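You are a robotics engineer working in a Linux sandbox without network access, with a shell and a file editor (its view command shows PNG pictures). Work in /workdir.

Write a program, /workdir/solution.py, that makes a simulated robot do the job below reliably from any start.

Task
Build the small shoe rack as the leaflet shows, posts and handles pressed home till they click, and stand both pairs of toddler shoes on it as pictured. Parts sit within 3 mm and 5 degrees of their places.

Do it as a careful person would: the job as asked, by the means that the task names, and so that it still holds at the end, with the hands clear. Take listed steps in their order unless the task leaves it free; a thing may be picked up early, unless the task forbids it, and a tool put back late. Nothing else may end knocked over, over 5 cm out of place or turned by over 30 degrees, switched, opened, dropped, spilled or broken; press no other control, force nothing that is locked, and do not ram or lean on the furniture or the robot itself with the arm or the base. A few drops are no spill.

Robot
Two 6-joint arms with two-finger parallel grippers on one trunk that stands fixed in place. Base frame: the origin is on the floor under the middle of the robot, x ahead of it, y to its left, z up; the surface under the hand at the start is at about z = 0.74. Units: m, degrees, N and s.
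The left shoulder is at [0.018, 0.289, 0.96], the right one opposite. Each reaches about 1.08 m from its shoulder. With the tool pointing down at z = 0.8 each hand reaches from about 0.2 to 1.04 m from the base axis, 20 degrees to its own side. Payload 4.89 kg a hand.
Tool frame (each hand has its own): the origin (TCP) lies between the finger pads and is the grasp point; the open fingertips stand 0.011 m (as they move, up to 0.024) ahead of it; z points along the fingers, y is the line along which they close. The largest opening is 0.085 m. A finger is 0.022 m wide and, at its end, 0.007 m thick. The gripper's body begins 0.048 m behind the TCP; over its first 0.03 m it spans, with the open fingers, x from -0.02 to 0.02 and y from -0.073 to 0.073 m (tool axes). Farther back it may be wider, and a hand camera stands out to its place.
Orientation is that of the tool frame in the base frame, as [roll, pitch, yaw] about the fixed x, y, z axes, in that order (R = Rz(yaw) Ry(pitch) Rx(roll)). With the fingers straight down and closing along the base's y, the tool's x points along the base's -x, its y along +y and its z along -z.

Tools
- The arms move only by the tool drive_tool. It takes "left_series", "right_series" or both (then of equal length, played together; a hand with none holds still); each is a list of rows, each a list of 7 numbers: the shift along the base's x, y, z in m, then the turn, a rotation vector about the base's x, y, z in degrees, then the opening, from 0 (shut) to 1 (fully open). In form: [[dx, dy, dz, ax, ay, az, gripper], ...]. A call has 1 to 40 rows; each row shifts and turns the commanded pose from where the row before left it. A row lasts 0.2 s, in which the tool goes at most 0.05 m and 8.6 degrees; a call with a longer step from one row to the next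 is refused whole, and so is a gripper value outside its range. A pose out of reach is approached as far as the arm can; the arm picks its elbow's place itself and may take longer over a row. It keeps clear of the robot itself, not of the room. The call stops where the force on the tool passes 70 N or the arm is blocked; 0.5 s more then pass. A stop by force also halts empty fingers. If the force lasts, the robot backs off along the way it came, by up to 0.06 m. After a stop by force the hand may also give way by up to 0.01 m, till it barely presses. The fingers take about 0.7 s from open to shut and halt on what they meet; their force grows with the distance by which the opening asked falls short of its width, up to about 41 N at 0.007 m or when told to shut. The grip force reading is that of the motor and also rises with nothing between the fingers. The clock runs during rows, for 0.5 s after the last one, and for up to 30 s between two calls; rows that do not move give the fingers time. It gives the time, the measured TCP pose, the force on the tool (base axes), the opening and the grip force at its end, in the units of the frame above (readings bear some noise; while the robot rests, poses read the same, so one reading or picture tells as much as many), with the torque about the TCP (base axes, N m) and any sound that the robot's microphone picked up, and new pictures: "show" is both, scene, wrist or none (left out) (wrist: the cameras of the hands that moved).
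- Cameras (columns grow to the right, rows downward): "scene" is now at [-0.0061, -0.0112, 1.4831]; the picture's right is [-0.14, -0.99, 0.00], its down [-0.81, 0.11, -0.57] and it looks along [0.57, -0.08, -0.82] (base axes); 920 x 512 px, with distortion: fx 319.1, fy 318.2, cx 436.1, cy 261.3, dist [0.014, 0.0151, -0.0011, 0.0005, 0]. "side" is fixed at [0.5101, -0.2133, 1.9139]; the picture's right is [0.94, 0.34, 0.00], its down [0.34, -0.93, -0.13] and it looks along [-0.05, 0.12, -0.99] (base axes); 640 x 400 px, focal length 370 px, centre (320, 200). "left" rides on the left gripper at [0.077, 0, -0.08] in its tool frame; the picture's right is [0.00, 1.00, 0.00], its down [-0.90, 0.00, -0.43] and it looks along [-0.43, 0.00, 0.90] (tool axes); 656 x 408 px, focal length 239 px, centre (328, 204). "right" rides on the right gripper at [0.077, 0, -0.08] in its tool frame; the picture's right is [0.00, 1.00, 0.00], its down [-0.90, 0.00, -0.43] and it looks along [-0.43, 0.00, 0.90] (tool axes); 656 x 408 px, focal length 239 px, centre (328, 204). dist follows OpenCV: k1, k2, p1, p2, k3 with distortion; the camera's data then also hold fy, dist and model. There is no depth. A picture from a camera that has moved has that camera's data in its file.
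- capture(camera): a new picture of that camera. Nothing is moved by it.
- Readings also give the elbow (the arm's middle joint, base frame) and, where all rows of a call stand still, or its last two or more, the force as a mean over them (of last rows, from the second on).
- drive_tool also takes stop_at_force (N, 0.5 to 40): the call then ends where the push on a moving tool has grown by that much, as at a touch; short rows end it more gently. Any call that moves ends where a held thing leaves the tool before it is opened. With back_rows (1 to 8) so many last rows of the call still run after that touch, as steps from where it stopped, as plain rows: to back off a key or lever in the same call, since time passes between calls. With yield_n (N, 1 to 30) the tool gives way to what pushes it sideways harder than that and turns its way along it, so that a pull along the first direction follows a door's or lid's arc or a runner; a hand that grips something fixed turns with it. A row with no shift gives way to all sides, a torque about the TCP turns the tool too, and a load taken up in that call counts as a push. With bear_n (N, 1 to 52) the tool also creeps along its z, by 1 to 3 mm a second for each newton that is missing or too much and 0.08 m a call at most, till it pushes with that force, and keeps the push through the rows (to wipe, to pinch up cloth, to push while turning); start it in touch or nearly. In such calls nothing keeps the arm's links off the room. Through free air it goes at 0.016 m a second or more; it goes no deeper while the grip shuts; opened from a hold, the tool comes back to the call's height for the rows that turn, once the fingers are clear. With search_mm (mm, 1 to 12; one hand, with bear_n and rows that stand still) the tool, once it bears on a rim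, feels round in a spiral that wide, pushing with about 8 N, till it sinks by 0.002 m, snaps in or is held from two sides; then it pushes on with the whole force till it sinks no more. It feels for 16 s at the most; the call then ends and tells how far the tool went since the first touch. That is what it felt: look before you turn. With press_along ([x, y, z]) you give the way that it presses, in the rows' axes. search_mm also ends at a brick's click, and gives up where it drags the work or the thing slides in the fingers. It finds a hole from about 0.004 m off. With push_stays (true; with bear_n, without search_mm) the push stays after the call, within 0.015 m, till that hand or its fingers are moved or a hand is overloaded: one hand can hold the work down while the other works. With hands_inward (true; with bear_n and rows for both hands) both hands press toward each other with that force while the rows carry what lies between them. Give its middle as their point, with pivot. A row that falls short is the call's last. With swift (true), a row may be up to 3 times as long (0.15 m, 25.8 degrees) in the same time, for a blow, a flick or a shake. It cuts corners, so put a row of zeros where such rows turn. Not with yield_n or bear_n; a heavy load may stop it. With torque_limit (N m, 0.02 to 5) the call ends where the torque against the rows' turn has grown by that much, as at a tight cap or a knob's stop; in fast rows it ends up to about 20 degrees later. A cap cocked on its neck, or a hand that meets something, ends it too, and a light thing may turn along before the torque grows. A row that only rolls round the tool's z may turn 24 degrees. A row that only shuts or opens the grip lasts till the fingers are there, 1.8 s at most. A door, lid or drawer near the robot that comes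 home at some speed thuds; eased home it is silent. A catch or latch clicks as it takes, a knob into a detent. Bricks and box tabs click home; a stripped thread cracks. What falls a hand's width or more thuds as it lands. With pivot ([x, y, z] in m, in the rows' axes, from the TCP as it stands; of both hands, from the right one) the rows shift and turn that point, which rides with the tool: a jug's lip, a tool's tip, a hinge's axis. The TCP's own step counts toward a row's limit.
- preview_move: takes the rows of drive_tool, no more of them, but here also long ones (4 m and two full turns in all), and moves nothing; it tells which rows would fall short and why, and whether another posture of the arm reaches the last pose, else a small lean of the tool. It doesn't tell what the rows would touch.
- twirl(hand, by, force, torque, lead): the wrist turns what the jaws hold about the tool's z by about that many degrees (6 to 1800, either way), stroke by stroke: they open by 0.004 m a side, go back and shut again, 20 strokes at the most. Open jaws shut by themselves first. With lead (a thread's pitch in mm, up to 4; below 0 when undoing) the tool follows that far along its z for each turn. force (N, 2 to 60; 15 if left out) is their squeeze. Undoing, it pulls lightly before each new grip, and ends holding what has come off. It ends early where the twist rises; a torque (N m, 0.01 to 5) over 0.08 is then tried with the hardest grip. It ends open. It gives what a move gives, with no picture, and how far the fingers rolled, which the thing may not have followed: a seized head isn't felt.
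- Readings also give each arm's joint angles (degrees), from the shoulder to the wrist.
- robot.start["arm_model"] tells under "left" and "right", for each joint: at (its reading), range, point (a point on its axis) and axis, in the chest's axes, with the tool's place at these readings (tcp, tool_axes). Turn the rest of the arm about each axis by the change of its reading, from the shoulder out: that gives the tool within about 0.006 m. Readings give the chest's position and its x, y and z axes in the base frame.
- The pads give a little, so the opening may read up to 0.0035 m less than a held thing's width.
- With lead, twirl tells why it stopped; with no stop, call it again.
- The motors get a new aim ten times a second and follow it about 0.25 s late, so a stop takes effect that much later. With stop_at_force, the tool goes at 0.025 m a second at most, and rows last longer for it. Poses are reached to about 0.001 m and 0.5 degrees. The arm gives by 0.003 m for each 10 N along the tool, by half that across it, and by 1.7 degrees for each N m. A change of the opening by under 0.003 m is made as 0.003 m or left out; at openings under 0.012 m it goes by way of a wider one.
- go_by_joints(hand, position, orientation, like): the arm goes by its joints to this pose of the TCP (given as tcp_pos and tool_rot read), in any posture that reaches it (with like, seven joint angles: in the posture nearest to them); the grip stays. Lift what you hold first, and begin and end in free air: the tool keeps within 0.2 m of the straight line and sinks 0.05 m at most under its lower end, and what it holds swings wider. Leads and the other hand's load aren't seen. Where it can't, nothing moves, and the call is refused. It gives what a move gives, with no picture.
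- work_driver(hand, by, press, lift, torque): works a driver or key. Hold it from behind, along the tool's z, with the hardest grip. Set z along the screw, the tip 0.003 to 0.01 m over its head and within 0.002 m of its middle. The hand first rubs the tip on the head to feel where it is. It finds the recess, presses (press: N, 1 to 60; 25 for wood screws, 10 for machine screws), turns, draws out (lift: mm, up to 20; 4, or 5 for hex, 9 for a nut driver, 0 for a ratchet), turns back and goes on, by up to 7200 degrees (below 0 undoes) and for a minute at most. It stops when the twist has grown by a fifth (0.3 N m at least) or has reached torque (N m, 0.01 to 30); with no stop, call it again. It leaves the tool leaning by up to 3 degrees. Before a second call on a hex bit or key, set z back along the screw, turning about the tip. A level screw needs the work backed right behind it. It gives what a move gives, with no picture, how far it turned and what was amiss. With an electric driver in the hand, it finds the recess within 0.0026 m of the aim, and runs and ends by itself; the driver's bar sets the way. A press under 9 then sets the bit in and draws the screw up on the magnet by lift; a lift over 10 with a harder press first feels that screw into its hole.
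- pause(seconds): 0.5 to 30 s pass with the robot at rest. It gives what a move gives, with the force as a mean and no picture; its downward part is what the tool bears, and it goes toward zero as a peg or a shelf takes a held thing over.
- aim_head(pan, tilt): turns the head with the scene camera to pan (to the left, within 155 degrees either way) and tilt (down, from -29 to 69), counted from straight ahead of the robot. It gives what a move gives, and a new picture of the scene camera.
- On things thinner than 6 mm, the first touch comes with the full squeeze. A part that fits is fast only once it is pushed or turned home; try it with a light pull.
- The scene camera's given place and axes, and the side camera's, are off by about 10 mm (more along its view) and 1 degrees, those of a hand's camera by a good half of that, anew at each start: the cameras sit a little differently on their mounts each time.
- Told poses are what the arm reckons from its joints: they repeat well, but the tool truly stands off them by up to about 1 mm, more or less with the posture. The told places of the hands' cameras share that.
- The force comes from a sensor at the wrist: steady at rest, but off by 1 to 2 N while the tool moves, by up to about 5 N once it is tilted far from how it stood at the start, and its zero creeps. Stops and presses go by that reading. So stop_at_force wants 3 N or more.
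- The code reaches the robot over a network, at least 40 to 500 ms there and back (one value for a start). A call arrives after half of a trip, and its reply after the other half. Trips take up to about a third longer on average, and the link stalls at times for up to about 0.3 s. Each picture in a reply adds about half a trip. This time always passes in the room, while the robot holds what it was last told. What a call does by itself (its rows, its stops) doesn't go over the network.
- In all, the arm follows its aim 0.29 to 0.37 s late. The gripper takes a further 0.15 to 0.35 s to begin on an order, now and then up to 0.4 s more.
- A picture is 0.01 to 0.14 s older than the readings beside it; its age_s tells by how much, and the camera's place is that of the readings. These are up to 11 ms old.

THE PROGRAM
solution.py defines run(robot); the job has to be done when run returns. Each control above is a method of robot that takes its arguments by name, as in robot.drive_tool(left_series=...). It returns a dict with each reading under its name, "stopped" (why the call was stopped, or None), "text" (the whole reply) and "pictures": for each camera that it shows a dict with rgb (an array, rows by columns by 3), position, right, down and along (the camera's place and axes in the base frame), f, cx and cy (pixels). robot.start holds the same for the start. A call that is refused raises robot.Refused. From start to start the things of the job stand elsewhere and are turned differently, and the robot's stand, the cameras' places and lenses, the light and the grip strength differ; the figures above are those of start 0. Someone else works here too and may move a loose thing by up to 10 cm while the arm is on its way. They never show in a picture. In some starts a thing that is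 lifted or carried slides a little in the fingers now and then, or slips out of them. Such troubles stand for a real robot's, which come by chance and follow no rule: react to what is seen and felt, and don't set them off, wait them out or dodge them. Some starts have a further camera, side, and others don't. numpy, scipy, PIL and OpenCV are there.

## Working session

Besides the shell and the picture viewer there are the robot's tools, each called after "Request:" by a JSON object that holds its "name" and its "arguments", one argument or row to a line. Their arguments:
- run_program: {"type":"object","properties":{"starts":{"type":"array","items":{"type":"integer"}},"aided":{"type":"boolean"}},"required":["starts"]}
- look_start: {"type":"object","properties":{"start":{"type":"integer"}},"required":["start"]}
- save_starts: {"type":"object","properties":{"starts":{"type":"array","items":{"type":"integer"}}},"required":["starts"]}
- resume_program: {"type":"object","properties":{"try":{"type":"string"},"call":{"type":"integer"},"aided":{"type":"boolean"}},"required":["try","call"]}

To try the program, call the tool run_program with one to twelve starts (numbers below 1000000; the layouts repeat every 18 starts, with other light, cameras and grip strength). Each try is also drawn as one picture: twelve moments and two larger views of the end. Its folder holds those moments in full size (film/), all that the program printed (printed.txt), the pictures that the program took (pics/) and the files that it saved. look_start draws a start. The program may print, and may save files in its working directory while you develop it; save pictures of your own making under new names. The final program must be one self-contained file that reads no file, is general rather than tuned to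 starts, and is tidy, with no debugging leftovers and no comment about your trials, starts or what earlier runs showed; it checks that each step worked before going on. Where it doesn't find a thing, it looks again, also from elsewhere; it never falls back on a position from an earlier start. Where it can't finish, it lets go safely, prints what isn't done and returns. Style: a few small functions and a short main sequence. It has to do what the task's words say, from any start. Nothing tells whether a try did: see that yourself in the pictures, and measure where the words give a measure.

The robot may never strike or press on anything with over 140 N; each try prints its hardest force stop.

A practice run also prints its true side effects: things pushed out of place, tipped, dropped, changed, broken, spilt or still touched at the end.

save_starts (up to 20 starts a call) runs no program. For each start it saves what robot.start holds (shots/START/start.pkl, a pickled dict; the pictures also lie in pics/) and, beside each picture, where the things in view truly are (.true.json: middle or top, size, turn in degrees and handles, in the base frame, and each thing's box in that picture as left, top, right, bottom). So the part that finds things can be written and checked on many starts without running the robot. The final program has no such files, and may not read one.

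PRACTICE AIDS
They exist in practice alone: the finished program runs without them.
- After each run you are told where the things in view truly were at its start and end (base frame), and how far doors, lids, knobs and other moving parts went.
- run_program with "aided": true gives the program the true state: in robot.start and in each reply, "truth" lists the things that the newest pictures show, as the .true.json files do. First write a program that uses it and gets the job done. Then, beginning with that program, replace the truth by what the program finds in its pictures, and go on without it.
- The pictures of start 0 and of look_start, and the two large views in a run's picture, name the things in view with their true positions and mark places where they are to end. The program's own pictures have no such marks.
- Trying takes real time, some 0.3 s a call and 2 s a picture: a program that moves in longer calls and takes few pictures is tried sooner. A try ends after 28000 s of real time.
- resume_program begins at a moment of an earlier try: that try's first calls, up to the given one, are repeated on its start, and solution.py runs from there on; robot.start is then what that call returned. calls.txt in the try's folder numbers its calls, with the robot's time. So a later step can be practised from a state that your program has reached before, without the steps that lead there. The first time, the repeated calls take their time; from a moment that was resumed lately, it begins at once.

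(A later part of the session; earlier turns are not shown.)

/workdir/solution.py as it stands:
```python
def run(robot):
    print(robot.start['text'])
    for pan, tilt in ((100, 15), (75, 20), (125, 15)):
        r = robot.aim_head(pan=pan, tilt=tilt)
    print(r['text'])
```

```bash
cd /workdir; cat src/d_bench.py
```

```text
# ---------------------------------------------------------------- what is on the table

class Failure(Exception):
    """The job can't go on."""


@dataclass
class Move:
    """One way of carrying or pushing a part: the tool's poses are given in the part's frame."""
    cost: float
    arm: Arm
    number: int               # which of the part's grips it uses
    take: np.ndarray
    opening: float
    width: float              # 0 for a push
    grip: np.ndarray
    goal: np.ndarray = None   # the part's pose when it is let go
    rest: np.ndarray = None   # where it comes to rest, if this is only a stop on its way


class Bench:
    """The arms, and all that is known of the things before them."""

    def __init__(self, robot):
        self.arms = [Arm(robot, 'left'), Arm(robot, 'right')]
        self.arm = self.arms[1]
        self.rack = Thing(TIER)
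        self.parts = [Thing(kind.shape, kind=kind) for kind, _ in PLACES]
        self.shoes = []                     # those that stand on the rack
        self.holders = []                   # the rings and stands that parts came in
        self.failed = []                    # the grips that went wrong in the present step
        self.brush = 0                      # how far things may be brushed aside, where nothing else helps
        self.origin = np.array([0.5, 0, 0.75])   # the tier's first place; till it is seen, a near one
        self.area, self.wall, self.shifts = None, np.inf, cycle((0, 0.03, -0.03))

    def others(self, *but):
        things = [self.rack, *self.parts, *self.shoes, *self.holders]
        return [thing for thing in things if thing.pose is not None and thing not in but]

    def obstacles(self, *but):
        return np.vstack([thing.skin() for thing in self.others(*but)])

    def tick_off(self, part, place):
        self.parts.remove(part)
        if part.kind.shoe:
            self.shoes.append(part)
        else:
            self.rack.shape = Shape(self.rack.shape.pieces + [p.moved(place) for p in part.shape.pieces])

    def berth(self, side):
        """Where the hand on this side waits while the other one works."""
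        return frame(0.3, min(0.42, self.wall - 0.25) if side > 0 else -0.55, 1.25) @ DOWN


def room(bench, arm, T, pieces, obstacles):
    """The least gap between pieces that ride on the tool, or the wrist, and the things around."""
    near = apply(inv(T), obstacles)
    near = near[(abs(near[:, 1]) < 0.1) & (abs(near[:, 0]) < 0.26) & (near[:, 2] < 0.14)]
    corners, joints = apply(T, np.vstack([piece.corners for piece in pieces])), arm.wrist(T)[1]
    return min(*(piece.gap(near) for piece in pieces), bench.wall - corners[:, 1].max(),
               corners[:, 2].min() - bench.origin[2] + 0.004, joints[:, 2].min() - bench.origin[2] - 0.07,
               bench.wall - joints[:, 1].max() - 0.07, arm.off_trunk(joints),
               min(norm(obstacles[::5] - joint, axis=1).min() for joint in joints) - 0.06)


def allowed(bench, T):
    """A tool pose drawn in to the arm's reach, and lowered till the wrist clears the wall shelf."""
    T = bench.arm.within_reach(T)
    joints = bench.arm.wrist(T)[1] - bench.origin
    return up(T, min(0.564 - max(joints @ (0.5, 0, 1)), 0))


def load(arm, part, in_hand):
    """The pieces that ride on the tool: the hand, and a box round the part that it holds."""
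    return hand_shape(round(1000 * arm.width)).pieces + (
        [Piece(None, 1000 * apply(in_hand, part.shape.bounds))] if part else [])


def use(bench, arm):
    if arm is not bench.arm:
        park(bench)
        bench.arm = arm
    return arm


def park(bench):
    arm = bench.arm
    arm.opening = 0.085
    top = allowed(bench, up(arm.pose, 1.1 - arm.pose[2, 3]))
    arm.move(top if top[2, 3] > arm.pose[2, 3] else arm.pose, bench.berth(arm.side))


def travel(bench, goal, part=None, via=()):
    """Rises just enough to pass over all things, goes across and comes down to the goal."""
    arm, path, obstacles = bench.arm, [], bench.obstacles(part)
    pieces = load(arm, part, part and inv(arm.pose) @ part.pose)
    pieces += hand_shape(round(1000 * arm.opening)).pieces[:4]
    stops = [arm.pose, *via, goal]
    for a, b in zip(stops, stops[1:]):
        for z in max(a[2, 3], b[2, 3]) + np.arange(0, 0.3, 0.012):
            leg = [allowed(bench, up(T, z - T[2, 3])) for T in (a, b)]
            if all(room(bench, arm, T, pieces, obstacles) > 0.012 for T in arm.between(*leg, 0.4)) or z > 1.12:
                break
        path += leg
    path = [b for a, b in zip([arm.pose, *path], [*path, allowed(bench, goal)]) if not np.allclose(a, b, atol=1e-4)]
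    carry(arm, part, lambda: arm.move(*path))


def carry(arm, part, motion):
    """Runs a motion of the arm, and keeps the pose of the part that it holds up to date."""
    in_hand = part and inv(arm.pose) @ part.pose
    try:
        motion()
    finally:
        if part:
            part.pose = arm.pose @ in_hand if arm.holds() else None
    if part and not arm.holds():
        raise Mishap(f'the {part.kind.name} slipped out')


def look_at(bench, thing, yaw=0):
    """A picture from above, with the whole thing in it."""
    skin, arm = thing.skin(), bench.arm
    length = np.ptp(apply(frame(rz=-yaw), skin)[:, 0])
    x, y, _ = thing.middle()
    T = frame(x, y, skin[:, 2].max() + max(0.11, 0.85 * length), rz=yaw) @ frame(x=-0.015) @ DOWN
    T[1, 3] -= max(arm.wrist(T)[1][:, 1].max() + 0.085 - bench.wall, 0)
    travel(bench, T)
    return arm.look()


# ---------------------------------------------------------------- finding things

SEEN = 0.6


def confirm(bench, views, thing, flat=False):
    """Corrects a thing's pose from the pictures, and tells whether it is still about there."""
    if thing.socket is not None:
        confirm(bench, views, bench.rack)
        thing.pose = bench.rack.pose @ thing.socket
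        return True
    trial = Thing(thing.shape, thing.pose, thing.kind)
    found = settle(views, trial, bench.others(thing), flat) > SEEN
    if found:
        thing.pose = trial.pose
    return found


def ways_to_rest(kind):
    """How a part may be found: as it is laid out, toppled, on things, on the top tier, or leaning."""
    laid_out = [(rest, 0.0075 * (kind is ROD)) for rest in kind.rests[:2 if kind is HANDLE else 1]]
    slopes = turns(ry=np.arange(0, 72, 1.1 / np.ptp(kind.shape.bounds))[1:])
    leaning = [(slope @ rest, 0) for slope, rest in product(slopes, kind.rests) if abs(rest[2, 0]) < 0.5]
    level = [product(kind.rests, levels) for levels in ([0], [0.012, 0.024, 0.036], [0.1535])]
    return [[lying(kind.shape, *way) for way in ways] for ways in (laid_out, *level, leaning)]


def nudged(thing):
    """Poses a little off that of a thing: a rod's along its length, others' turned about the middle."""
    if thing.kind is ROD:
        return [thing.pose @ mm(x=shift) for shift in (-24, -9, 9, 24)]
    middle = frame(*thing.shape.middle)
    return [thing.pose @ middle @ twist(0 * UP, sign * turn) @ inv(middle)
            for sign, turn in product((1, -1), np.diag([14, 8, 10]))]


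def search(bench, views, lost, stages, least):
    """Finds one of some lost parts that look alike; the earlier stages' rests are preferred."""
    kind, others, best = lost[0].kind, bench.others(), (0, 0, None)
    clues = {view: view.clues(others + [Thing(LEAFLET, frame(*bench.origin))]) for view in views}

    def better(kind, pose, margin):
        trial = Thing(kind.shape, pose, kind)
        score, fill = settle(views, trial, others), filling(clues, trial)
        return (score + fill / 4, score, trial) if fill > 0.2 and score + fill / 4 > best[0] + margin else best

    for rests in stages:
        earlier, poses = best, guesses(clues, kind.shape, rests, bench.origin - (0.34, 0.6, 0), (114, 308))
        for alike, pose in product({part.kind: 0 for part in lost}, poses):
            best = better(alike, pose, 0.02 * (best is earlier))
    start = None
    while best[2] is not start and (best[1] < 0.85 or kind is ROD):
        start = best[2]
        for pose in nudged(start):
            best = better(start.kind, pose, 0.005 if kind is ROD else 0.02)
    if best[1] > least:
        next(part for part in lost if part.kind is best[2].kind).pose = best[2].pose
    return best[1] > least


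def search_all(bench, views):
    """Finds first the lost parts that are plain to see as they are laid out, then the others."""
    groups = [ROD], [RAIL], [HANDLE], SHOES[:2], SHOES[2:], [POST]
    for (stages, least), alike in product(((1, 0.8), (None, 0.65)), groups):
        while lost := [part for part in bench.parts if part.kind in alike and part.pose is None]:
            if not search(bench, views, lost, ways_to_rest(alike[0])[:stages], least):
                break
    for colour in ('pink', 'teal'):
        tell_apart(bench, views, [part for part in bench.parts if part.kind.shoe == colour])


def tell_apart(bench, views, pair):
    """Makes sure that the two shoes of a pair aren't taken for each other."""
    others, best = bench.others(*pair), 0
    for poses in permutations([shoe.pose for shoe in pair]):
        trials = [Thing(shoe.shape, pose, shoe.kind) for shoe, pose in zip(pair, poses)]
        score = sum(settle(views, trial, others) + support(views, trial, others, tolerance=1)
                    for trial in trials if trial.pose is not None)
        if score > best:
            best, fitted = score, trials
    for shoe, trial in zip(pair, fitted if best else []):
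        shoe.pose = trial.pose


def find_rack(bench, views, corner, size):
    best = SEEN
    for pose in guesses({view: view.clues([]) for view in views}, bench.rack.shape, turns(), corner, size):
        trial = Thing(bench.rack.shape, pose)
        if abs(heading(pose)) < 90 and (score := settle(views, trial, [])) > best:
            bench.rack.pose, best = trial.pose, score
    return best > SEEN


def find_wall(bench, view):
    """The wall begins where the table's wooden top ends on the left."""
    bench.origin = bench.rack.pose[:3, 3].copy()
    grid = frame(*bench.origin - (0.12, 0, 0.012)) @ np.diag([CELL, CELL, 1, 1])
    wooden = view.flatten(view.likeness['wood'], grid, (20, 230)).mean(1) > 0.3
    bench.wall = bench.origin[1] + CELL * np.flatnonzero(wooden).max(initial=0)
    return wooden.any()


def look_around(bench):
    """Pictures of the whole table, from somewhat other places than the last time."""
    shift, views = next(bench.shifts), []
    for arm in sorted(bench.arms, key=lambda arm: arm is not bench.arm):
        use(bench, arm).opening = 0.085
        for x, y, z in ((-0.16, 0.1, 0.3), (-0.03, 0.2, 0.34), (-0.13, 0.36, 0.3)):
            x, y, z = bench.origin + (x + shift, arm.side * (y - 2 * shift), z)
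            travel(bench, frame(x, min(y, bench.wall - 0.24), z) @ DOWN)
            views.append(arm.look())
    return views


def survey(bench, views=(), suspect=None):
    """Checks all that was known and searches for all that is lost, looking again while any is."""
    views = [*views, *look_around(bench)]
    if not confirm(bench, views, bench.rack):
        find_rack(bench, views, bench.origin - (0.2, 0.2, 0), (80, 100))
    doubtful = {part: part.pose for part in bench.parts
                if part.pose is not None
                and (part is suspect and part.socket is None or not confirm(bench, views, part))}
    for part in doubtful:
        part.pose = None
    search_all(bench, views)
    for _ in range(2):
        if any(part.pose is None for part in bench.parts):
            views += look_around(bench)
            search_all(bench, views)
    for part, last_seen in doubtful.items():
        part.pose = last_seen if part.pose is None else part.pose


def find_tier(bench):
    """Takes an overview, from elsewhere if need be; finds the tier and the wall beside the table."""
    arm = use(bench, bench.arms[0])
    for x, y in ((0.48, 0.1), (0.42, 0.2), (0.5, 0)):
        arm.move(frame(x, y, 1.15) @ DOWN)
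        view = arm.look()
        if find_rack(bench, [view], np.array([0.3, -0.4, 0.745]), (150, 200)) and find_wall(bench, view):
            return view
    raise Failure("the rack's bottom tier can't be seen")


def learn_cameras(bench):
    """Looks at the tier from all sides with both hands; gives the overview if all pictures agree."""
    for arm in bench.arms:
        arm.camera = Camera()
    views = [find_tier(bench)]
    for arm in bench.arms:
        use(bench, arm)
        for yaw, lean, distance in ((0, 0, 0.36), (-85, 28, 0.3), (0, 30, 0.3), (85, 28, 0.3)):
            aim = frame(*bench.origin, rz=yaw * arm.side) @ frame(ry=-lean - 11.5) @ frame(z=distance + 0.03, ry=11.5)
            travel(bench, aim @ DOWN @ frame(-0.077, 0, 0.08))
            views.append(arm.look())
    calibrate(views, bench.rack)
    return views[0] if min(support([view], bench.rack, []) for view in views) > SEEN else None


def get_to_know(bench):
    """Finds the tier, learns on it how the cameras sit, and finds the parts and their holders."""
    overview = learn_cameras(bench) or learn_cameras(bench)
    if not overview:
        raise Failure("the cameras don't agree on where the tier is")
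    find_wall(bench, overview)
    survey(bench, [overview])
    low, high = np.percentile(bench.obstacles()[:, :2], (3, 99), axis=0)
    bench.area = low, high - (0, 0.08)
    for part, (kind, shape) in product(bench.parts, ((POST, RING), (ROD, STANDS))):
        if part.kind is kind and part.pose is not None:
            bench.holders.append(Thing(shape, frame(*part.middle()[:2], bench.origin[2], rz=heading(part.pose))))


# ---------------------------------------------------------------- choosing a grip

APPROACH, HOVER = 0.05, 0.035


def is_flat(T):
    return T[2, 2] > -0.5


def fingers_height(bench, T, opening):
    """How far the fingertips stay above the table."""
    pads = hand_shape(round(1000 * opening)).pieces[:2]
    return min(apply(T, pad.corners)[:, 2].min() for pad in pads) - bench.origin[2]


def release(bench, T, width):
    """The opening at which a part is let go. Flat fingers give it room to swing upright."""
    return min(width + (np.clip(2 * fingers_height(bench, T, width), 0.006, 0.018) if is_flat(T) else 0.01), 0.085)


def withdrawn(T):
    """Where the hand draws back to: along the fingers or, so that flat ones drag nothing, level."""
    away = back(T, APPROACH)
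    return up(away, T[2, 3] - away[2, 3]) if is_flat(T) else away


def awkwardness(bench, arm, T, opening, obstacles, least=-0.003):
    """The cost of having the hand at a pose and drawing it back from there; infinite if it can't."""
    cost = arm.strain(T)
    if cost == np.inf or apply(T, (0, 0, -0.2))[0] > bench.origin[0] + 0.13:
        return np.inf
    joints = np.vstack([T[:3, 3], arm.wrist(T)[1]])
    if norm(joints[:, :2] - bench.berth(-arm.side)[:2, 3], axis=1).min() < 0.2:
        return np.inf
    hand = hand_shape(round(1000 * opening)).pieces
    gap = min(room(bench, arm, pose, hand, obstacles) for pose in (T, withdrawn(T)))
    crossing = max(0, *-arm.side * joints[:, 1] - 0.25)
    return cost + 20 * crossing + 300 * max(0.004 - gap, 0) if gap > least else np.inf


def ways_to_take(bench, part, pose):
    """For each arm and grip, the easiest way of taking the part as it lies at this pose."""
    kind, obstacles, moves = part.kind, bench.obstacles(part), []
    leans = [mm(z=30, rx=a) @ mm(z=-30) for a in ((0, 10, -10, 20, -20) if kind.shoe else (0,))]
    least = -bench.brush - 0.003 * part.shape.soft
    for arm, (number, (grip, width)) in product(bench.arms, enumerate(kind.grips)):
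        ways = []
        for twin, lean, narrow in product(kind.twins, leans, (0, 0.6)):
            T, opening = pose @ twin @ lean @ grip, width + kind.spare * (1 - narrow)
            if not is_flat(T) and ((sunk := -fingers_height(bench, T, width)) < 0 or abs(T[2, 1]) < 0.2):
                short = max(sunk, 0) / -T[2, 2]
                cost = awkwardness(bench, arm, back(T, short), opening, obstacles, least)
                cost += 15 * abs(grip[0, 3] - kind.grips[0][0][0, 3]) + 0.3 * (arm is not bench.arm)
                cost += narrow + bench.failed.count((arm, number))
                take = back(twin @ lean @ grip, short)
                ways.append(Move(cost, arm, number, take, opening, width, back(grip, short)))
        moves += sorted(ways, key=lambda move: move.cost)[:1]
    return [move for move in moves if move.cost < np.inf]


def ways_to_put(bench, part, takes, goal, obstacles):
    """The moves that bring a part to a goal, the easiest first."""
    moves = []
    for move, twin in product(takes, part.kind.twins):
        T = goal @ twin @ move.grip
        if T[2, 2] < 0:
            cost = awkwardness(bench, move.arm, T, release(bench, T, move.width), obstacles)
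            moves.append(replace(move, cost=move.cost + cost, goal=goal @ twin))
    return sorted((move for move in moves if move.cost < np.inf), key=lambda move: move.cost)


def free_spots(bench, part, rest, obstacles):
    """For each heading, a few spots on the table with room all round the part, with their costs."""
    tree, (low, high), spots = KDTree(obstacles[:, :2]), bench.area, []
    for yaw in range(0, 360, 45):
        outline, found = apply(frame(rz=yaw) @ rest, part.shape.skin[::5])[:, :2], []
        for xy in product(*map(np.arange, low - outline.min(0), high - outline.max(0), (0.015, 0.025))):
            gap = min(tree.query(outline + xy, distance_upper_bound=0.04)[0].min(), 0.04)
            if gap > 0.012:
                found.append((2 * norm(xy - part.middle()[:2]) - 40 * gap, frame(*xy, bench.origin[2], rz=yaw)))
        for _ in range(5):
            spots += sorted(found, key=lambda spot: spot[0])[:1]
            found = [spot for spot in found if norm(spot[1] - spots[-1][1]) > 0.06]
    return spots


def ways_aside(bench, part, pose, rest, leans=()):
    """Moves to free spots, where the part is let go in that rest, or leaning so that it falls into it."""
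    obstacles, takes = bench.obstacles(part), ways_to_take(bench, part, pose)
    spots = free_spots(bench, part, rest, obstacles) if takes else []
    for rolls in [(0,)] + [(a, -a) for a in leans]:
        moves = []
        for (cost, spot), roll in product(spots, rolls):
            leaning, resting = (spot @ lying(part.shape, frame(rx=a) @ rest, 0) for a in (roll, 0))
            moves += [replace(move, cost=move.cost + cost, rest=resting)
                      for move in ways_to_put(bench, part, takes, leaning, obstacles)[:1]]
        yield from sorted(moves, key=lambda move: move.cost)


def direct_move(bench, part, pose, goal):
    moves = ways_to_put(bench, part, ways_to_take(bench, part, pose), goal, bench.obstacles(part))
    return moves[0] if moves else None


def detour(bench, part, pose, goal):
    """A move that sets the part upright where it can be taken for its goal."""
    moves = ways_aside(bench, part, pose, frame(), part.kind.leans)
    return next((move for move in moves if direct_move(bench, part, move.rest, goal)), None)


def longer_detour(bench, part, pose, goal):
    """A move that only turns a toppled part, so that it can then be set upright."""
    rest = max(part.kind.rests, key=lambda rest: rest[2, :3] @ pose[2, :3])
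    moves = {round(heading(move.rest)): move for move in list(ways_aside(bench, part, pose, rest))[::-1]}
    return next((move for move in moves.values() if detour(bench, part, move.rest, goal)), None)


def overhang(bench, thing):
    """How far a thing reaches out of the area in which the parts were laid out."""
    (low, high), outline = bench.area, thing.skin()[:, :2]
    return max(0, (low - outline).max(), (outline - high).max())


def ways_to_push(bench, part, pose, way):
    """Moves that push a part from its end with the shut fingertips, level and ever farther that way."""
    others = bench.others(*bench.parts if bench.brush else [part])
    obstacles, skin = bench.obstacles(part), apply(pose, part.shape.skin)
    line, pads = frame(*skin.mean(0)[:2], skin[:, 2].min() + 0.003, rz=way), Shape(hand_shape(0).pieces[:2])
    moves = []
    for arm, roll, yaw in product(bench.arms, (0, 20, -20, 40, -40), (0, 90, 180, 270)):
        turn = frame(rx=roll) @ frame(z=0.024, rz=yaw) @ DOWN
        reach = apply(inv(line), skin)[:, 0].min() - apply(turn, pads.skin)[:, 0].max()
        take, grip = (inv(pose) @ line @ frame(x) @ lying(pads, turn, 0) for x in (reach - 0.006, reach))
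        moves.append(Move(awkwardness(bench, arm, pose @ take, 0, obstacles, 0), arm, -1, take, 0, 0, grip))
    for distance in np.arange(0.015, 0.11, 0.015):
        moved = Thing(part.shape, line @ frame(distance) @ inv(line) @ pose)
        if any(harm(moved) > harm(part) + 0.002
               for harm in (lambda thing: clash(thing, others), lambda thing: overhang(bench, thing))):
            return
        for move in moves:
            move.cost = max(move.cost, awkwardness(bench, move.arm, moved.pose @ move.grip, 0, obstacles, 0))
        moves = sorted((move for move in moves if move.cost < np.inf), key=lambda move: move.cost)
        yield from (replace(move, rest=moved.pose) for move in moves[:1])


def push_free(bench, part, pose, goal):
    """The push that leaves a hemmed-in part where it is easiest to take."""
    def ease(move):
        return move.cost + min((take.cost for take in ways_to_take(bench, part, move.rest)), default=np.inf)

    moves = [move for turn in (0, 180) for move in ways_to_push(bench, part, pose, heading(pose) + turn)]
    return next((move for move in sorted(moves, key=ease) if abs(pose[2, 0]) < 0.4
                 and any(plan(bench, part, move.rest, goal) for plan in (direct_move, detour))), None)


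def choose(bench, kind, goal):
    """A part of this kind and its move: first one that lies on the rack, then by the simplest way."""
    parts = [part for part in bench.parts if part.kind is kind and part.pose is not None]
    parts.sort(key=lambda part: norm(part.middle() - goal[:3, 3]))
    in_the_way = [part for part in parts
                  if (abs(apply(inv(bench.rack.pose), part.skin())[:, :2]) < (0.07, 0.17)).all(1).any()]
    for some, bench.brush in product((in_the_way, [p for p in parts if p not in in_the_way]), (0, 0.003)):
        for plan, part in product((direct_move, detour, longer_detour, push_free), some):
            if move := plan(bench, part, part.pose, goal):
                return part, move
    raise Mishap(f'no {kind.name} is ' + ('within grasp' if parts else 'to be seen'))
```

```bash
cd /workdir; cat src/e_steps.py; cat dev/log.py; cat dev/mk.sh
```

```text
# ---------------------------------------------------------------- handling one part

SEATED = 0.006   # a part that stops higher than this above its goal has met a rim


def approach(bench, part, move):
    """Looks at the part from above and brings the hand near it; gives the picture."""
    arm, planned = use(bench, move.arm), part.pose
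    arm.opening = 0.085
    far = look_at(bench, part, arm.coordinates(part.pose @ move.take)[6])
    if not confirm(bench, [far], part) or misfit(part.pose, planned, part.shape) > 0.02:
        raise Mishap(f'the {part.kind.name} is no longer where it was')
    arm.opening = move.opening
    travel(bench, back(part.pose @ move.take, APPROACH))
    return far


def push(bench, part, move):
    arm, shift = move.arm, frame(*(move.rest - part.pose)[:3, 3])
    approach(bench, part, move)
    T = part.pose @ move.take
    arm.feel(back(T, APPROACH - 0.01), T)
    arm.feel(T, shift @ part.pose @ move.grip, force=10)
    part.pose = arm.pose @ inv(move.grip)
    arm.move(part.pose @ move.take, withdrawn(part.pose @ move.take), pace=0.4)


def pick_up(bench, part, move):
    """Looks at the part once more from close by, and takes it."""
    arm, far = move.arm, approach(bench, part, move)
    near = arm.look()
    if not (confirm(bench, [near], part) and confirm(bench, [far, near], part)):
        raise Mishap(f'the {part.kind.name} has moved')
    T = part.pose @ move.take
    arm.feel(back(T, APPROACH - 0.01), T)
    short = apply(inv(arm.pose), T[:3, 3])[2]
    if short > 0.007:
        raise Mishap(f'the fingers met something on their way round the {part.kind.name}')
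    if short > 0.0008:
        arm.move(back(arm.pose, 0.001))
    arm.grip(0)
    part.socket = None
    if abs(arm.width - move.width) > 0.003 + 0.12 * move.width:
        raise Mishap(f'the {part.kind.name} is not between the fingers')
    part.pose = T @ inv(move.grip)


def see_in_hand(bench, view, part):
    """Corrects the pose of the part in the hand, where it may have slid, tipped or sit off its middle."""
    tool, others, poses = view.hand.pose, bench.others(part), [part.pose]
    if part.kind is POST:
        poses += [tool @ frame(ry=tip) @ inv(tool) @ part.pose for tip in (3, -3, 7, -7, 12, -12)]
    if part.kind in (RAIL, HANDLE):
        poses += [part.pose @ mm(x=shift) for shift in (15, -15, 30, -30)]
    play = (4, 2, 3, 3, 3, 3) if part.kind.shoe else (0.01 if part.kind is ROD else 4, 1, 2, 0.1, 1, 0.2)
    best, about = (0.45, part.pose), frame(*(tool - part.pose)[:3, 3]) @ part.pose
    for pose in poses:
        trial = Thing(HELD_POST if part.kind is POST else part.shape, pose)
        refine([view], trial, others, play, (10, 6, 4, 2.5), about)
        score = support([view], trial, others) - 0.08 * (pose is not poses[0])
        best = max(best, (score, trial.pose), key=lambda b: b[0])
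    part.pose = best[1]


def lower(arm, part, goal, force):
    """Lowers the part till it touches, and tells how far above its goal it stays."""
    T = goal @ inv(part.pose) @ arm.pose
    above = up(T, min(arm.pose[2, 3] - T[2, 3], HOVER - 0.005))
    carry(arm, part, lambda: arm.feel(above, up(T, -0.006), force=force))
    return arm.pose[2, 3] - T[2, 3]


def seat(arm, part, goal):
    """Lowers the part into its place, feeling for the way in; tells whether it went home."""
    kind, arm.heard = part.kind, ''
    gap = lower(arm, part, goal, 4)
    if kind.shoe:
        return gap < 0.01
    if kind is ROD:
        return gap < 0.002 or lower(arm, part, goal, 10) < 0.0035
    for force in (15, 20):
        if gap > (SEATED if kind.clicks else 0.002):
            gap = lower(arm, part, goal, force)
    if gap > SEATED:
        height = arm.pose[2, 3]
        carry(arm, part, lambda: arm.drive([STILL] * 3, bear_n=12, search_mm=4, press_along=[0, 0, -1]))
        gap -= height - arm.pose[2, 3]
    if gap < SEATED and kind.clicks and 'snap' not in arm.heard:
        carry(arm, part, lambda: arm.drive([[0, 0, -0.0035, 0, 0, 0]] * 4 + [STILL]))
    return gap < SEATED or 'snap' in arm.heard


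def let_go(bench):
    arm = bench.arm
    arm.grip(release(bench, arm.pose, arm.width))
    away = allowed(bench, withdrawn(arm.pose))
    rise = [up(away, 0.05)] if angle(-UP, away[:3, 2]) > 45 else []
    arm.move(away, *rise, pace=0.4)


def hover(arm, part, goal):
    """The tool's pose at which the part hangs just above its goal."""
    return up(goal @ inv(part.pose) @ arm.pose, HOVER)


def set_down(bench, part, goal):
    travel(bench, hover(bench.arm, part, goal), part)
    lower(bench.arm, part, up(goal, -0.004), 3)
    let_go(bench)


def put_in(bench, part, goal):
    """Carries the part to its place, looks at it and the rack once more, and seats it."""
    arm, place = bench.arm, inv(bench.rack.pose) @ goal
    to_corner = bench.rack.pose[:3, :3] @ (-0.11 - place[0, 3], 0.2 * place[1, 3], 0)
    via = [frame(*to_corner) @ hover(arm, part, goal)] if part.kind is POST else []
    for shift in (0, 1.2, -1.2):
        travel(bench, hover(arm, part, bench.rack.pose @ place), part, via)
        view, via = arm.look(), []
        see_in_hand(bench, view, part)
        if not confirm(bench, [view], bench.rack):
            raise Mishap('the rack is no longer where it was')
        if seat(arm, part, bench.rack.pose @ place @ mm(x=shift)):
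            part.pose = bench.rack.pose @ place
            return let_go(bench)
        carry(arm, part, lambda: arm.move(up(arm.pose, 0.02), pace=0.3))
    raise Mishap(f"the {part.kind.name} won't go in")


def press_home(bench, part):
    """Presses on top of a part with the shut fingertips, and listens for the click."""
    arm, skin = bench.arm, part.skin()
    T = frame(*part.middle()[:2], skin[:, 2].max() + 0.024) @ DOWN
    arm.opening, arm.heard = 0, ''
    travel(bench, up(T, 0.02))
    arm.feel(up(T, 0.015), up(T, -0.006))
    arm.drive([STILL] * 10, bear_n=38)
    arm.move(up(arm.pose, APPROACH), pace=0.4)
    return 'snap' in arm.heard


def in_place(bench, part, place, limit):
    """Whether a part is seen within `limit` and 4 degrees of its place."""
    off = [inv(bench.rack.pose @ place @ twin) @ part.pose for twin in part.kind.twins]
    if part.kind in (POST, ROD):
        ends = part.shape.bounds[[0, -1]] * (1, 0, 0)
        return any(norm(apply(T, ends) - ends, axis=1).max() < limit for T in off)
    return any(norm(T[:2, 3]) < limit and abs(T[2, 3]) < 0.005 and norm(turn_of(T)) < 4 for T in off)


def inspect(bench, part):
    """Looks at a part from above; tells whether it and the rack are about where they should be."""
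    bench.arm.opening = 0.085
    view = look_at(bench, part)
    return confirm(bench, [view], bench.rack) and confirm(bench, [view], part, flat=part.shape.soft)


def transfer(bench, part, move):
    """Carries a part to its place or to a stop on its way; if that fails, sets it back."""
    arm, origin = move.arm, part.pose
    try:
        pick_up(bench, part, move)
        origin = part.pose
        if move.rest is None:
            put_in(bench, part, move.goal)
        else:
            set_down(bench, part, move.goal)
            part.pose = move.rest
    except Mishap:
        bench.failed.append((arm, move.number))
        if arm.holds() and abs(arm.width - move.width) < 0.01:
            set_down(bench, part, origin)
        raise


def bring(bench, part, move, place):
    """Makes one move with a part; tells whether the part now sits at its place."""
    (transfer if move.width else push)(bench, part, move)
    if part.kind.clicks and move.rest is None and 'snap' in move.arm.heard:
        return True
    if not inspect(bench, part):
        raise Mishap(f'the {part.kind.name} is not where it was let go')
    if not in_place(bench, part, place, 0.0023 if part.kind.shoe else 0.004):
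        return False
    if not part.kind.clicks or press_home(bench, part):
        return True
    if part.kind is POST:   # it clicks one way up only, though its ends look alike
        part.socket = place @ frame(rz=180)
        part.pose = bench.rack.pose @ part.socket
    return False


# ---------------------------------------------------------------- the job

def fit(bench, kind, place):
    """Gets a part of this kind to its place. After a mishap it looks for all things anew."""
    bench.failed, part, upset = [], None, False
    for _ in range(12):
        try:
            if upset:
                let_go(bench)
                survey(bench, suspect=part)
            upset, part = False, None
            part, move = choose(bench, kind, bench.rack.pose @ place)
            if bring(bench, part, move, place):
                return bench.tick_off(part, place)
        except Mishap as mishap:
            print(f'{kind.name}: {mishap}; looking again')
            upset = True
    raise Failure(f'the {kind.name} could not be put in its place')


def check_shoes(bench):
    """Looks at each shoe on the rack once more; gives the steps that have to be done again."""
    again = []
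    for kind, place in PLACES[-len(SHOES):]:
        shoe = next(shoe for shoe in bench.shoes if shoe.kind is kind)
        use(bench, min(bench.arms, key=lambda arm: arm.stretch(shoe.pose @ DOWN)))
        if not (inspect(bench, shoe) and in_place(bench, shoe, place, 0.003)):
            bench.shoes.remove(shoe)
            bench.parts.append(shoe)
            again.append((kind, place))
    return again


def work_through(bench, todo):
    while todo:
        fit(bench, *todo[0])
        todo.pop(0)


def run(robot):
    bench, todo = Bench(robot), list(PLACES)
    try:
        get_to_know(bench)
        work_through(bench, todo)
        todo += check_shoes(bench)
        work_through(bench, todo)
    except (Failure, Mishap, robot.Refused) as reason:
        print(f'Stopped: {reason}. Not done:', ', '.join(kind.name for kind, _ in todo))
        with suppress(Mishap):
            let_go(bench)
    with suppress(Mishap):
        park(bench)


# ---- development logging only
import pickle as _pk, time as _time, traceback as _tb
_LOG=open('log.txt','w',buffering=1); _S=dict(n=0,calls=0,t=0,truth={},bench=None)
def _log(*a): _LOG.write(f"[{_S['calls']} t{_S['t']:.0f}] "+' '.join(str(x) for x in a)+'\n')
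np.set_printoptions(precision=1,suppress=True,linewidth=200)
_read=Arm.read
def _r(self,reply):
    _read(self,reply); _S['t']=reply['time_s']; _S['calls']+=1; self.force=reply[self.name+'_ft_force']
    ex=[l for l in reply['text'].splitlines() if not l.startswith(('left_','right_','chest','head','time_s','stop')) and 'joints allow' not in l]
    if reply['stopped'] and 'as much as was asked' not in reply['stopped']: ex.append(reply['stopped'][:150])
    if ex: _log('   !',ex)
Arm.read=_r
def _look(self):
    r=self.robot.capture(camera=self.name); _S['calls']+=1; _S['n']+=1; _S['truth']=r.get('truth') or []
    v=View(r['pictures'][self.name],self.camera,Thing(hand_shape(round(1000*self.width)),self.pose)); v.n=_S['n']
    b=_S['bench']
    _pk.dump(dict(pic={**r['pictures'][self.name],'rgb':cv2.imencode('.png',r['pictures'][self.name]['rgb'])[1]},truth=_S['truth'],hand=self.name,pose=self.pose,width=self.width,cam=(self.camera.pose,self.camera.grey),
        rack=b.rack.pose,built=_S.setdefault('built',[]),parts=[(p.kind.name,p.pose) for p in b.parts],shoes=[(p.kind.name,p.pose) for p in b.shoes],holders=[(h.shape is RING,h.pose) for h in b.holders],origin=b.origin,wall=b.wall,area=b.area),open(f"v{_S['n']:03}.pkl",'wb'))
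    return v
Arm.look=_look
def _err(t):
    key={'post':'rack post','rod':'shelf rod'}.get(t.kind.name,t.kind.name.replace(' shoe','')) if t.kind else 'bottom tier'
    m=t.middle() if t.kind else apply(t.pose,TIER.middle)
    c=[x for x in _S['truth'] if key in x['name']]
    if not c: return ''
    x=min(c,key=lambda x:norm(m-x['centre'])); return f"err {(m-x['centre'])*1000} {wrap(2*(heading(t.pose)-x['yaw']+(90 if not t.kind or t.kind is RAIL else 0)))/2:.1f} tilt {angle(t.pose[:3,0 if t.kind is POST else 2],UP):.0f}/{x['tilt']}"
def _wrap(name,after):
    f=globals()[name]
    def g(*a,**k):
        try: r=f(*a,**k)
        except (Mishap,Failure) as e:
            if name in('bring','choose'): _log('MISHAP',e)
            raise
        after(r,*a,**k); return r
    globals()[name]=g
_settle=settle
def settle(v,t,o,*a): _S['score']=_settle(v,t,o,*a); return _S['score']
_wrap('confirm',lambda r,b,v,t,**k: len(v)<3 and _log('  confirm',t.kind.name if t.kind else 'rack',[x.n for x in v],r,f"{_S['score']:.2f}",_err(t)))
_wrap('search',lambda r,b,v,l,st,least: _log('  search',l[0].kind.name,len(st),[(r.kind.name,(r.middle()-b.origin)*1000,round(heading(r.pose)),round(angle(r.pose[:3,2],UP)),_err(r)) for r in l if r.pose is not None]))
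def _d(arm,T): c=arm.coordinates(T); return f'l{norm(c[3:6]):.0f}y{c[6]:.0f}'
_wrap('survey',lambda r,*a,**k: _log('  survey',_S['n'],'lost',[p.kind.name for p in _S['bench'].parts if p.pose is None]))
_wrap('bring',lambda *a: 0)
_wrap('choose',lambda r,b,k,g: _log('MOVE',k.name,r[1].arm.name,f'{r[1].cost:.1f}',(r[0].middle()-b.origin)*1000,_d(r[1].arm,r[0].pose@r[1].take),_d(r[1].arm,r[1].goal@r[1].grip) if r[1].width else 'PUSH','' if r[1].rest is None else ('via',(r[1].rest[:3,3]-b.origin)*1000)))
_wrap('pick_up',lambda r,b,p,m: _log('  picked',f'w{m.arm.width*1000:.1f}',(inv(m.arm.pose)@p.pose)[:3,3]*1000-inv(m.grip)[:3,3]*1000))
_sih=see_in_hand
def see_in_hand(b,v,p):
    a=inv(v.hand.pose)@p.pose; m=apply(a,p.shape.middle); _sih(b,v,p); c=inv(v.hand.pose)@p.pose
    _log('  inhand',v.n,(apply(c,p.shape.middle)-m)*1000,turn_of(c@inv(a)),f'{support([v],p,b.others(p)):.2f}',_err(p))
_wrap('lower',lambda r,a,p,g,f: _log('  lower',f,f'gap {r*1000:.1f}',a.force))
_wrap('seat',lambda r,a,p,g: _log('  seat',r,a.heard,a.force))
_wrap('press_home',lambda r,b,p: _log('  press',r))
_wrap('in_place',lambda r,b,p,pl,lim: _log('  in_place',r,min(((inv(b.rack.pose@pl@t)@p.pose)[:3,3]*1000 for t in p.kind.twins),key=norm),min((turn_of(inv(b.rack.pose@pl@t)@p.pose) for t in p.kind.twins),key=norm)))
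_wrap('calibrate',lambda r,v,t: _log('calibrated',t.pose[:3,3]*1000,[np.r_[a.camera.pose[:3,3]*1000,turn_of(a.camera.pose)] for a in _S['bench'].arms],support(v,t,[]).round(2),_err(t)))
_wrap('find_wall',lambda r,b,v: _log('wall',round(b.wall-b.origin[1],3)))
_bi=Bench.tick_off
def _b(self,part,place): _bi(self,part,place); part.kind.shoe or _S['built'].append((part.kind.name,place))
Bench.tick_off=_b
_init=Bench.__init__
def _i(self,robot): _init(self,robot); _S['bench']=self; _S['calls']=0
Bench.__init__=_i
_run=run
def run(robot):
    try: _run(robot)
    except Exception: _log(_tb.format_exc()); raise
    _log('END cpu',round(_time.process_time()))
cd /workdir; cat src/a_shapes.py src/b_vision.py src/c_arm.py src/d_bench.py src/e_steps.py "$@" > solution.py; python3 -c "import solution" ; rm -f log.txt; wc -l solution.py
```

```bash
cd /workdir; sh dev/mk.sh; ls; cat dev/lg.sh; cat dev/h.py; ls -d */ | head; ls runs 2>/dev/null | tail -30
```

```text
1367 solution.py
dev
pics
runs
shots
solution.py
src
src_012
src_013
src_015
src_019
start0
v
# lg.sh run from-pattern count
grep -v "joints allow a turn about the tool's z of: [^']*\"\]$" /workdir/runs/$1/log.txt | sed -n "/$2/,\$p" | grep -v "confirm rack.*True\|confirm .*[0-9], [0-9]*\] True" | sed 's/"\(left\|right\) joints allow[^"]*",* *//; s/array//g; s/  */ /g' | head -$3 | cut -c1-${4:-135}
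import sys,pickle,time,glob,os
for f in sorted(glob.glob('/workdir/src/[a-z]_*.py')): exec(compile(open(f).read(),f,'exec'))
np.set_printoptions(precision=2,suppress=True,linewidth=200)
STARTS=(0,4,5,6,7,9,11,12,13,14,15,17)
def loadv(f,cams):
    d=pickle.load(open(f,'rb')); h=d['hand']; st=d['state']
    v=View(d['pic'],cams[h],Thing(hand_shape(round(1000*st[h+'_width'])),frame(*st[h+'_tcp_pos'],*st[h+'_tool_rot'])))
    v.truth=d['truth']; return v
def draw(view,things,sc=1.5,hand=False):
    im=cv2.resize(np.clip(view.rgb*(2.5 if hand else 1),0,255).astype(np.uint8),None,fx=sc,fy=sc,interpolation=cv2.INTER_CUBIC)
    for t in things:
        P,miss,_=view.edges(t,[o for o in things if o is not t],2.5)
        for a,m in zip((view.project(P)[0]+.5)*sc-.5,miss): cv2.circle(im,tuple(np.round(a*16).astype(int).tolist()),14,(0,255,0) if abs(m)<1.5 else (255,0,0),-1,cv2.LINE_AA,4)
    if hand:
        for p in view.hand.shape.pieces:
            q=view.project(apply(view.hand.pose,p.corners))[0]
            cv2.polylines(im,[cv2.convexHull(np.clip(q*sc,-5000,5000).astype(np.int32))],True,(255,255,0),1)
    return im
def save(name,ims,cols=2):
    ims=[i[::-1,::-1] for i in ims]
    h=max(i.shape[0] for i in ims); w=max(i.shape[1] for i in ims)
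    W=np.zeros((h*((len(ims)+cols-1)//cols),w*cols,3),np.uint8)
    for n,i in enumerate(ims): W[n//cols*h:n//cols*h+i.shape[0],n%cols*w:n%cols*w+i.shape[1]]=i
    cv2.imwrite(name,W[...,::-1])
cal=pickle.load(open('/workdir/v/cal.pkl','rb'))
def cams_of(s):
    c={}
    for k,(p,g) in cal[s][0].items(): c[k]=Camera(); c[k].pose=p; c[k].grey=g
    return c

KINDS={k.name:k for k in [POST,RAIL,ROD,HANDLE,*SHOES]}
def lv(run,n):
    """load a logged view with its bench"""
    import types
    d=pickle.load(open(f'/workdir/runs/{run}/v{n:03}.pkl','rb'))
    cam=Camera(); cam.pose,cam.grey=d['cam']
    v=View({**d['pic'],'rgb':cv2.imdecode(d['pic']['rgb'],1)},cam,Thing(hand_shape(round(1000*d['width'])),d['pose'])); v.truth=d['truth']; v.d=d
    b=Bench.__new__(Bench); b.origin,b.wall=d['origin'],d['wall']; b.area=d.get('area') or (d['origin'] is not None and (d['origin'][:2]+(-.26,-.43),d['origin'][:2]+(.075,.43)))
    b.rack=Thing(Shape(TIER.pieces+[p.moved(pl) for k,pl in d['built'] for p in KINDS[k].shape.pieces]),d['rack'])
    b.parts=[Thing(KINDS[k].shape,p,KINDS[k]) for k,p in d['parts']]
    b.shoes=[Thing(KINDS[k].shape,p,KINDS[k]) for k,p in d.get('shoes',[])]; b.failed=[]; b.brush=0
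    b.holders=[Thing(RING if r else STANDS,p) for r,p in d['holders']]
    return v,b

def with_arms(run,v,b):
    import types,re
    st=pickle.load(open('/workdir/shots/0/start.pkl','rb')); r=types.SimpleNamespace(start=st)
    b.arms=[Arm(r,'left'),Arm(r,'right')]; b.arm=b.arms[v.d['hand']=='right']; return b
def desc(b,part,m):
    if not m: return None
    d=lambda T: (lambda c: f'l{norm(c[3:6]):.0f}y{c[6]:.0f}')(m.arm.coordinates(T))
    return m.arm.name,m.number,round(float(m.cost),1),d(part.pose@m.take),d((m.rest if m.goal is None else m.goal)@m.grip),'PUSH' if not m.width else round(1000*(m.opening-m.width)),None if m.rest is None else (((m.rest[:3,3]-b.origin)*1000).round(),round(heading(m.rest)),m.goal is not None and round(angle(m.goal[:3,2],UP)))
def plan(b,p,g):
    for b.brush in (0,.003):
        if m:=direct_move(b,p,p.pose,g) or detour(b,p,p.pose,g) or longer_detour(b,p,p.pose,g) or push_free(b,p,p.pose,g): return m
dev/
pics/
runs/
shots/
src/
src_012/
src_013/
src_015/
src_019/
start0/
015_start42
015_start43
016_start43
017_start43
018_start43
019_start44
019_start45
019_start46
019_start47
019_start48
019_start49
019_start50
019_start51
019_start52
019_start53
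019_start54
019_start61
020_start72
020_start73
020_start74
020_start75
020_start76
020_start77
020_start78
020_start79
020_start80
020_start81
020_start82
020_start83
021_start72
```

```bash
cd /workdir; cat dev/mock.py; cat dev/stress.py
```

```text
"""kinematic mock: python3 dev/mock.py LAYOUT [slip_prob move_prob seed]"""
import sys,os,pickle,time,numpy as np,cv2
lay=sys.argv[1]; ps,pm,seed=(list(map(float,sys.argv[2:]))+[0,0,0])[:3]
os.makedirs(f'/tmp/mock{lay}',exist_ok=True); os.chdir(f'/tmp/mock{lay}')
exec(compile(open('/workdir/solution.py').read(),'solution.py','exec'))
rng=np.random.default_rng(int(seed)); K={k.name:k for k in [POST,RAIL,ROD,HANDLE,*SHOES]}
COL=dict(blue=(40,75,130),white=(215,215,220),pink=(190,110,150),teal=(40,120,115))
class Robot:
    class Refused(Exception): pass
    def __init__(s):
        s.start=pickle.load(open(f'/workdir/shots/{lay}/start.pkl','rb')); d=pickle.load(open(f'/workdir/runs/011_start{lay}/v016.pkl','rb'))
        s.rack=Thing(TIER,d['rack']); s.z=d['rack'][2,3]; s.wall=d['wall']; s.parts=[Thing(K[k].shape,p,K[k]) for k,p in d['parts']]
        s.T={h:frame(*s.start[h+'_tcp_pos'],*s.start[h+'_tool_rot']) for h in('left','right')}; s.w=dict(left=.085,right=.085); s.held={}; s.t=0; s.slip=None; s.snapped=set()
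    def reply(s,stopped=None,text=''):
        r=dict(stopped=stopped,text=text,time_s=s.t)
        for h,T in s.T.items(): r.update({h+'_tcp_pos':T[:3,3].tolist(),h+'_tool_rot':Rotation.from_matrix(T[:3,:3]).as_euler('xyz',degrees=True).tolist(),h+'_width':s.w[h],h+'_ft_force':[0,0,0]})
        return r
    def place(s,p,tol=.006):
        for k,pl in PLACES:
            G=s.rack.pose@pl
            if k is p.kind and norm((p.pose-G)[:2,3])<tol and p.pose[2,3]<G[2,3]+.02 and p.pose[2,3]>G[2,3]-.02: return G
    def drop(s,p,wild=False):
        G=s.place(p)
        if G is not None and not wild: p.pose[2,3]=G[2,3]; return
        rest=p.kind.rests[rng.integers(len(p.kind.rests))] if wild else p.kind.rests[0]
        if wild and p.kind is POST: rest=p.kind.rests[1]
        x,y=p.middle()[:2]
        if wild: x,y=s.rack.pose[:2,3]+(-.19,rng.choice([-.29,-.33,0.0])*(p.kind is not ROD)+(p.kind is ROD)*-.2)
        p.pose=frame(x,y,rz=heading(p.pose))@lying(p.shape,rest,s.z)
    def drive_tool(s,left_series=None,right_series=None,**o):
        h='left' if left_series else 'right'; rows=np.array(left_series or right_series); text=''; s.t+=.6
        assert len(rows)<=40 and norm(rows[:,:3],axis=1).max()<=.05 and norm(rows[:,3:6],axis=1).max()<=8.6 and (rows[:,6]>=0).all() and (rows[:,6]<=1).all()
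        if 'bear_n' in o: return s.reply(None,'heard: snap' if o['bear_n']>30 else '')
        for r in rows:
            s.t+=.2; T=s.T[h]; N=twist(T[:3,3]+r[:3],r[3:6])@frame(*-T[:3,3])@T; s.T[h]=N; w=r[6]*.085
            if h in s.held and w>s.w[h]: s.drop(s.held.pop(h)[0])
            if h not in s.held:
                s.w[h]=w
                for p in s.parts if w==0 else []:
                    q=apply(inv(N),p.skin()); q=q[(abs(q[:,0])<.011)&(abs(q[:,2]-.005)<.019)&(abs(q[:,1])<.032)]
                    if len(q)>2:
                        s.w[h]=min((g[1] for g in p.kind.grips),key=lambda g:abs(g-np.ptp(q[:,1]))); s.held[h]=p,inv(N)@p.pose; s.slip=rng.integers(4,12) if rng.random()<ps else None; break
            else:
                p,G=s.held[h]; p.pose=N@G; P=s.place(p); low=(p.pose[2,3]-P[2,3]) if P is not None else p.skin()[:,2].min()-s.z
                if s.slip is not None:
                    s.slip-=1
                    if s.slip==0: s.held.pop(h); s.w[h]=0; s.slip=None; s.drop(p,True); return s.reply('the held thing left the tool')
                if low<0 and r[2]<0:
                    s.T[h]=up(N,-low); p.pose=s.T[h]@G
                    if o: return s.reply('changed by as much as was asked')
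                    if P is not None and p.kind.clicks and p not in s.snapped: s.snapped.add(p); text='heard: snap'
        if not s.held and not o and rng.random()<pm:
            p=min(s.parts,key=lambda p:norm(p.middle()-s.T[h][:3,3]))
            if s.place(p) is None and p.kind is not POST: p.pose=frame(*rng.uniform(-.025,.025,2))@p.pose
        return s.reply(None,text)
    def capture(s,camera):
        T=s.T[camera]; C=frame(.077,0,-.08); C[:3,:3]=Rotation.from_matrix(np.c_[(0,1,0),(-.9,0,-.43),(-.43,0,.9)]).as_matrix(); C=T@C
        v,u=np.mgrid[:408,:656]; rays=np.dstack([(u-327.5)/239,(v-203.5)/239,np.ones(u.shape)])@C[:3,:3].T; eye=C[:3,3]
        D=np.where(rays[...,2]<-.01,(s.z-eye[2])/np.minimum(rays[...,2],-.01),9); P=eye+rays*D[...,None]-s.rack.pose[:3,3]
        im=np.zeros((408,656,3),np.float32)+(110,110,112); im[(P[...,1]<s.wall-s.rack.pose[1,3])&(P[...,1]>-.62)&(P[...,0]>-.3)&(P[...,0]<.3)]=(150,105,55)
        im[(abs(P[...,1])<.46)&(P[...,0]>-.275)&(P[...,0]<.085)]=(85,85,90); D=D+.002
        for t in [s.rack,*s.parts,Thing(hand_shape(round(1000*s.w[camera])),T)]:
            e=apply(inv(t.pose),eye)
            for pc in t.shape.pieces:
                q=apply(inv(C)@t.pose,pc.corners)
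                if q[:,2].max()<.01: continue
                px=q[:,:2]/np.maximum(q[:,2:],1e-3)*239+(327.5,203.5); (a,b),(c,d)=np.clip(px.min(0),0,(656,408)).astype(int),np.clip(px.max(0)+2,0,(656,408)).astype(int)
                if a>=c or b>=d: continue
                sl=(rays[b:d,a:c]@(t.pose[:3,:3]@pc.planes[:,:3].T)+1e-12).astype(np.float32); re=-(pc.planes[:,:3]@e+pc.planes[:,3]).astype(np.float32)/sl
                en=np.where(sl<0,re,0).max(2); hit=(en>0)&(en<np.minimum(np.where(sl>0,re,9).min(2),D[b:d,a:c]))
                D[b:d,a:c][hit]=en[hit]; im[b:d,a:c][hit]=COL.get(pc.colour,(200,200,200) if t.kind else (20,20,20))
        r=s.reply(); r['pictures']={camera:dict(rgb=cv2.GaussianBlur(im,(0,0),.8).astype(np.uint8),position=eye,right=C[:3,0],down=C[:3,1],along=C[:3,2],f=239,cx=328,cy=204)}
        return r
    def pause(s,seconds): s.t+=seconds; return s.reply()
R=Robot(); t0=time.time(); run(R)
print([(p.kind.name,(p.middle()-R.rack.pose[:3,3]).round(3)*1000) for p in R.parts if R.place(p,.003) is None]); print('placed',sum(R.place(p,.003) is not None for p in R.parts),'of 17; sim',round(R.t),'real',round(time.time()-t0))


# ---- practice stress test: lets parts fall on purpose
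_P={'post':.3,'end rail':.7,'rod':.35,'handle':.7}
_pu=pick_up
def pick_up(b,p,m):
    _pu(b,p,m)
    if 'rng' not in _S: _S['rng']=np.random.default_rng(int(abs(b.rack.pose[:3,3]).sum()*1e7)); _S['dropped']=set()
    if id(p) not in _S['dropped']:
        _S['dropped'].add(id(p))
        if _S['rng'].random()<_P.get(p.kind.name,.8): _S['drop']=int(_S['rng'].choice([3,4,4,5,6,7,9,12,15]))
_dr=Arm.drive
def _drv(self,rows,**o):
    k=_S.pop('drop',None)
    if k is None: return _dr(self,rows,**o)
    r=np.c_[rows,np.zeros(len(rows))][:k]; r[-2:,6]=(self.width+.012)/.085
    self.read(self.robot.drive_tool(**{self.name+'_series':r.tolist()})); self.opening=r[-1,6]*.085
    _log('DROP row',k,(self.pose[:3,3]-_S['bench'].origin)*1000); raise Mishap('dropped on purpose')
Arm.drive=_drv
_ch=choose
def choose(b,k,g):
    try: return _ch(b,k,g)
    except Mishap:
        _S['stuck']=_S.get('stuck',0)+1
        if _S['stuck']>=2: raise Failure('stuck')
        raise
def work_through(bench,todo):
    while todo:
        _S['stuck']=0; k=todo[0][0]
        try: fit(bench,*todo[0]); _log('DONE',k.name)
        except Failure as e:
            _log('FAILED',k.name,e,'view',_S['n'])
            if k in (POST,RAIL): raise
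            lost=[p for p in bench.parts if p.kind is k][:1] if k.shoe else []
            for p in lost: bench.parts.remove(p); bench.holders+=[Thing(RING,p.pose)]*(p.pose is not None)
        todo.pop(0)
def check_shoes(b): return []
```

```bash
cd /workdir; grep -n "PUSH\|fell short\|blocked\|MISHAP" runs/020_start83/log.txt | cut -c1-220 | tail -40; echo; sed -n '/^\[28[5-9]/,/^\[31[5-9]/p' runs/020_start83/log.txt | cut -c1-330 | head -50
```

```text
25:[59 t189] MISHAP no post is to be seen
40:[109 t408] MISHAP dropped on purpose
57:[163 t595] MISHAP the post is not where it was let go
66:[204 t718] MOVE post right 1.0 [-166.5   91.4    8. ] l20y1 PUSH ('via', array([-136.5,   91.7,    8. ]))
68:[207 t757] MISHAP the right arm fell short
77:[248 t889] MOVE post left 1.0 [-166.2   91.3    8. ] l20y1 PUSH ('via', array([-136.2,   91.6,    8. ]))
79:[251 t927] MISHAP the left arm fell short
88:[292 t1056] MOVE post right 1.0 [-165.6   91.4    8. ] l20y1 PUSH ('via', array([-135.6,   91.8,    8. ]))
90:[296 t1095] MISHAP the right arm fell short
99:[337 t1223] MOVE post left 1.0 [-166.3   91.4    8. ] l20y1 PUSH ('via', array([-136.3,   91.7,    8. ]))
104:[345 t1273] MOVE post left 1.1 [-157.2   91.6    8.4] l20y-0 PUSH ('via', array([-142.2,   91.6,    8.4]))
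117:[365 t1325] MISHAP the post is not where it was let go
138:[418 t1504]    ! ['the right forearm leant on something, up to 57 N', 'hardest press of base, trunk or arm so far: 43 N', 'stopped in row 3 (right hand): the arm was blocked (forearm on something outside); the comman
139:[418 t1504] MISHAP stopped in row 3 (right hand): the arm was blocked (forearm on something outside); the commanded pose is now the measured one
191:[459 t1638] MISHAP the rack is no longer where it was
233:[505 t1812] MISHAP the post has moved
```

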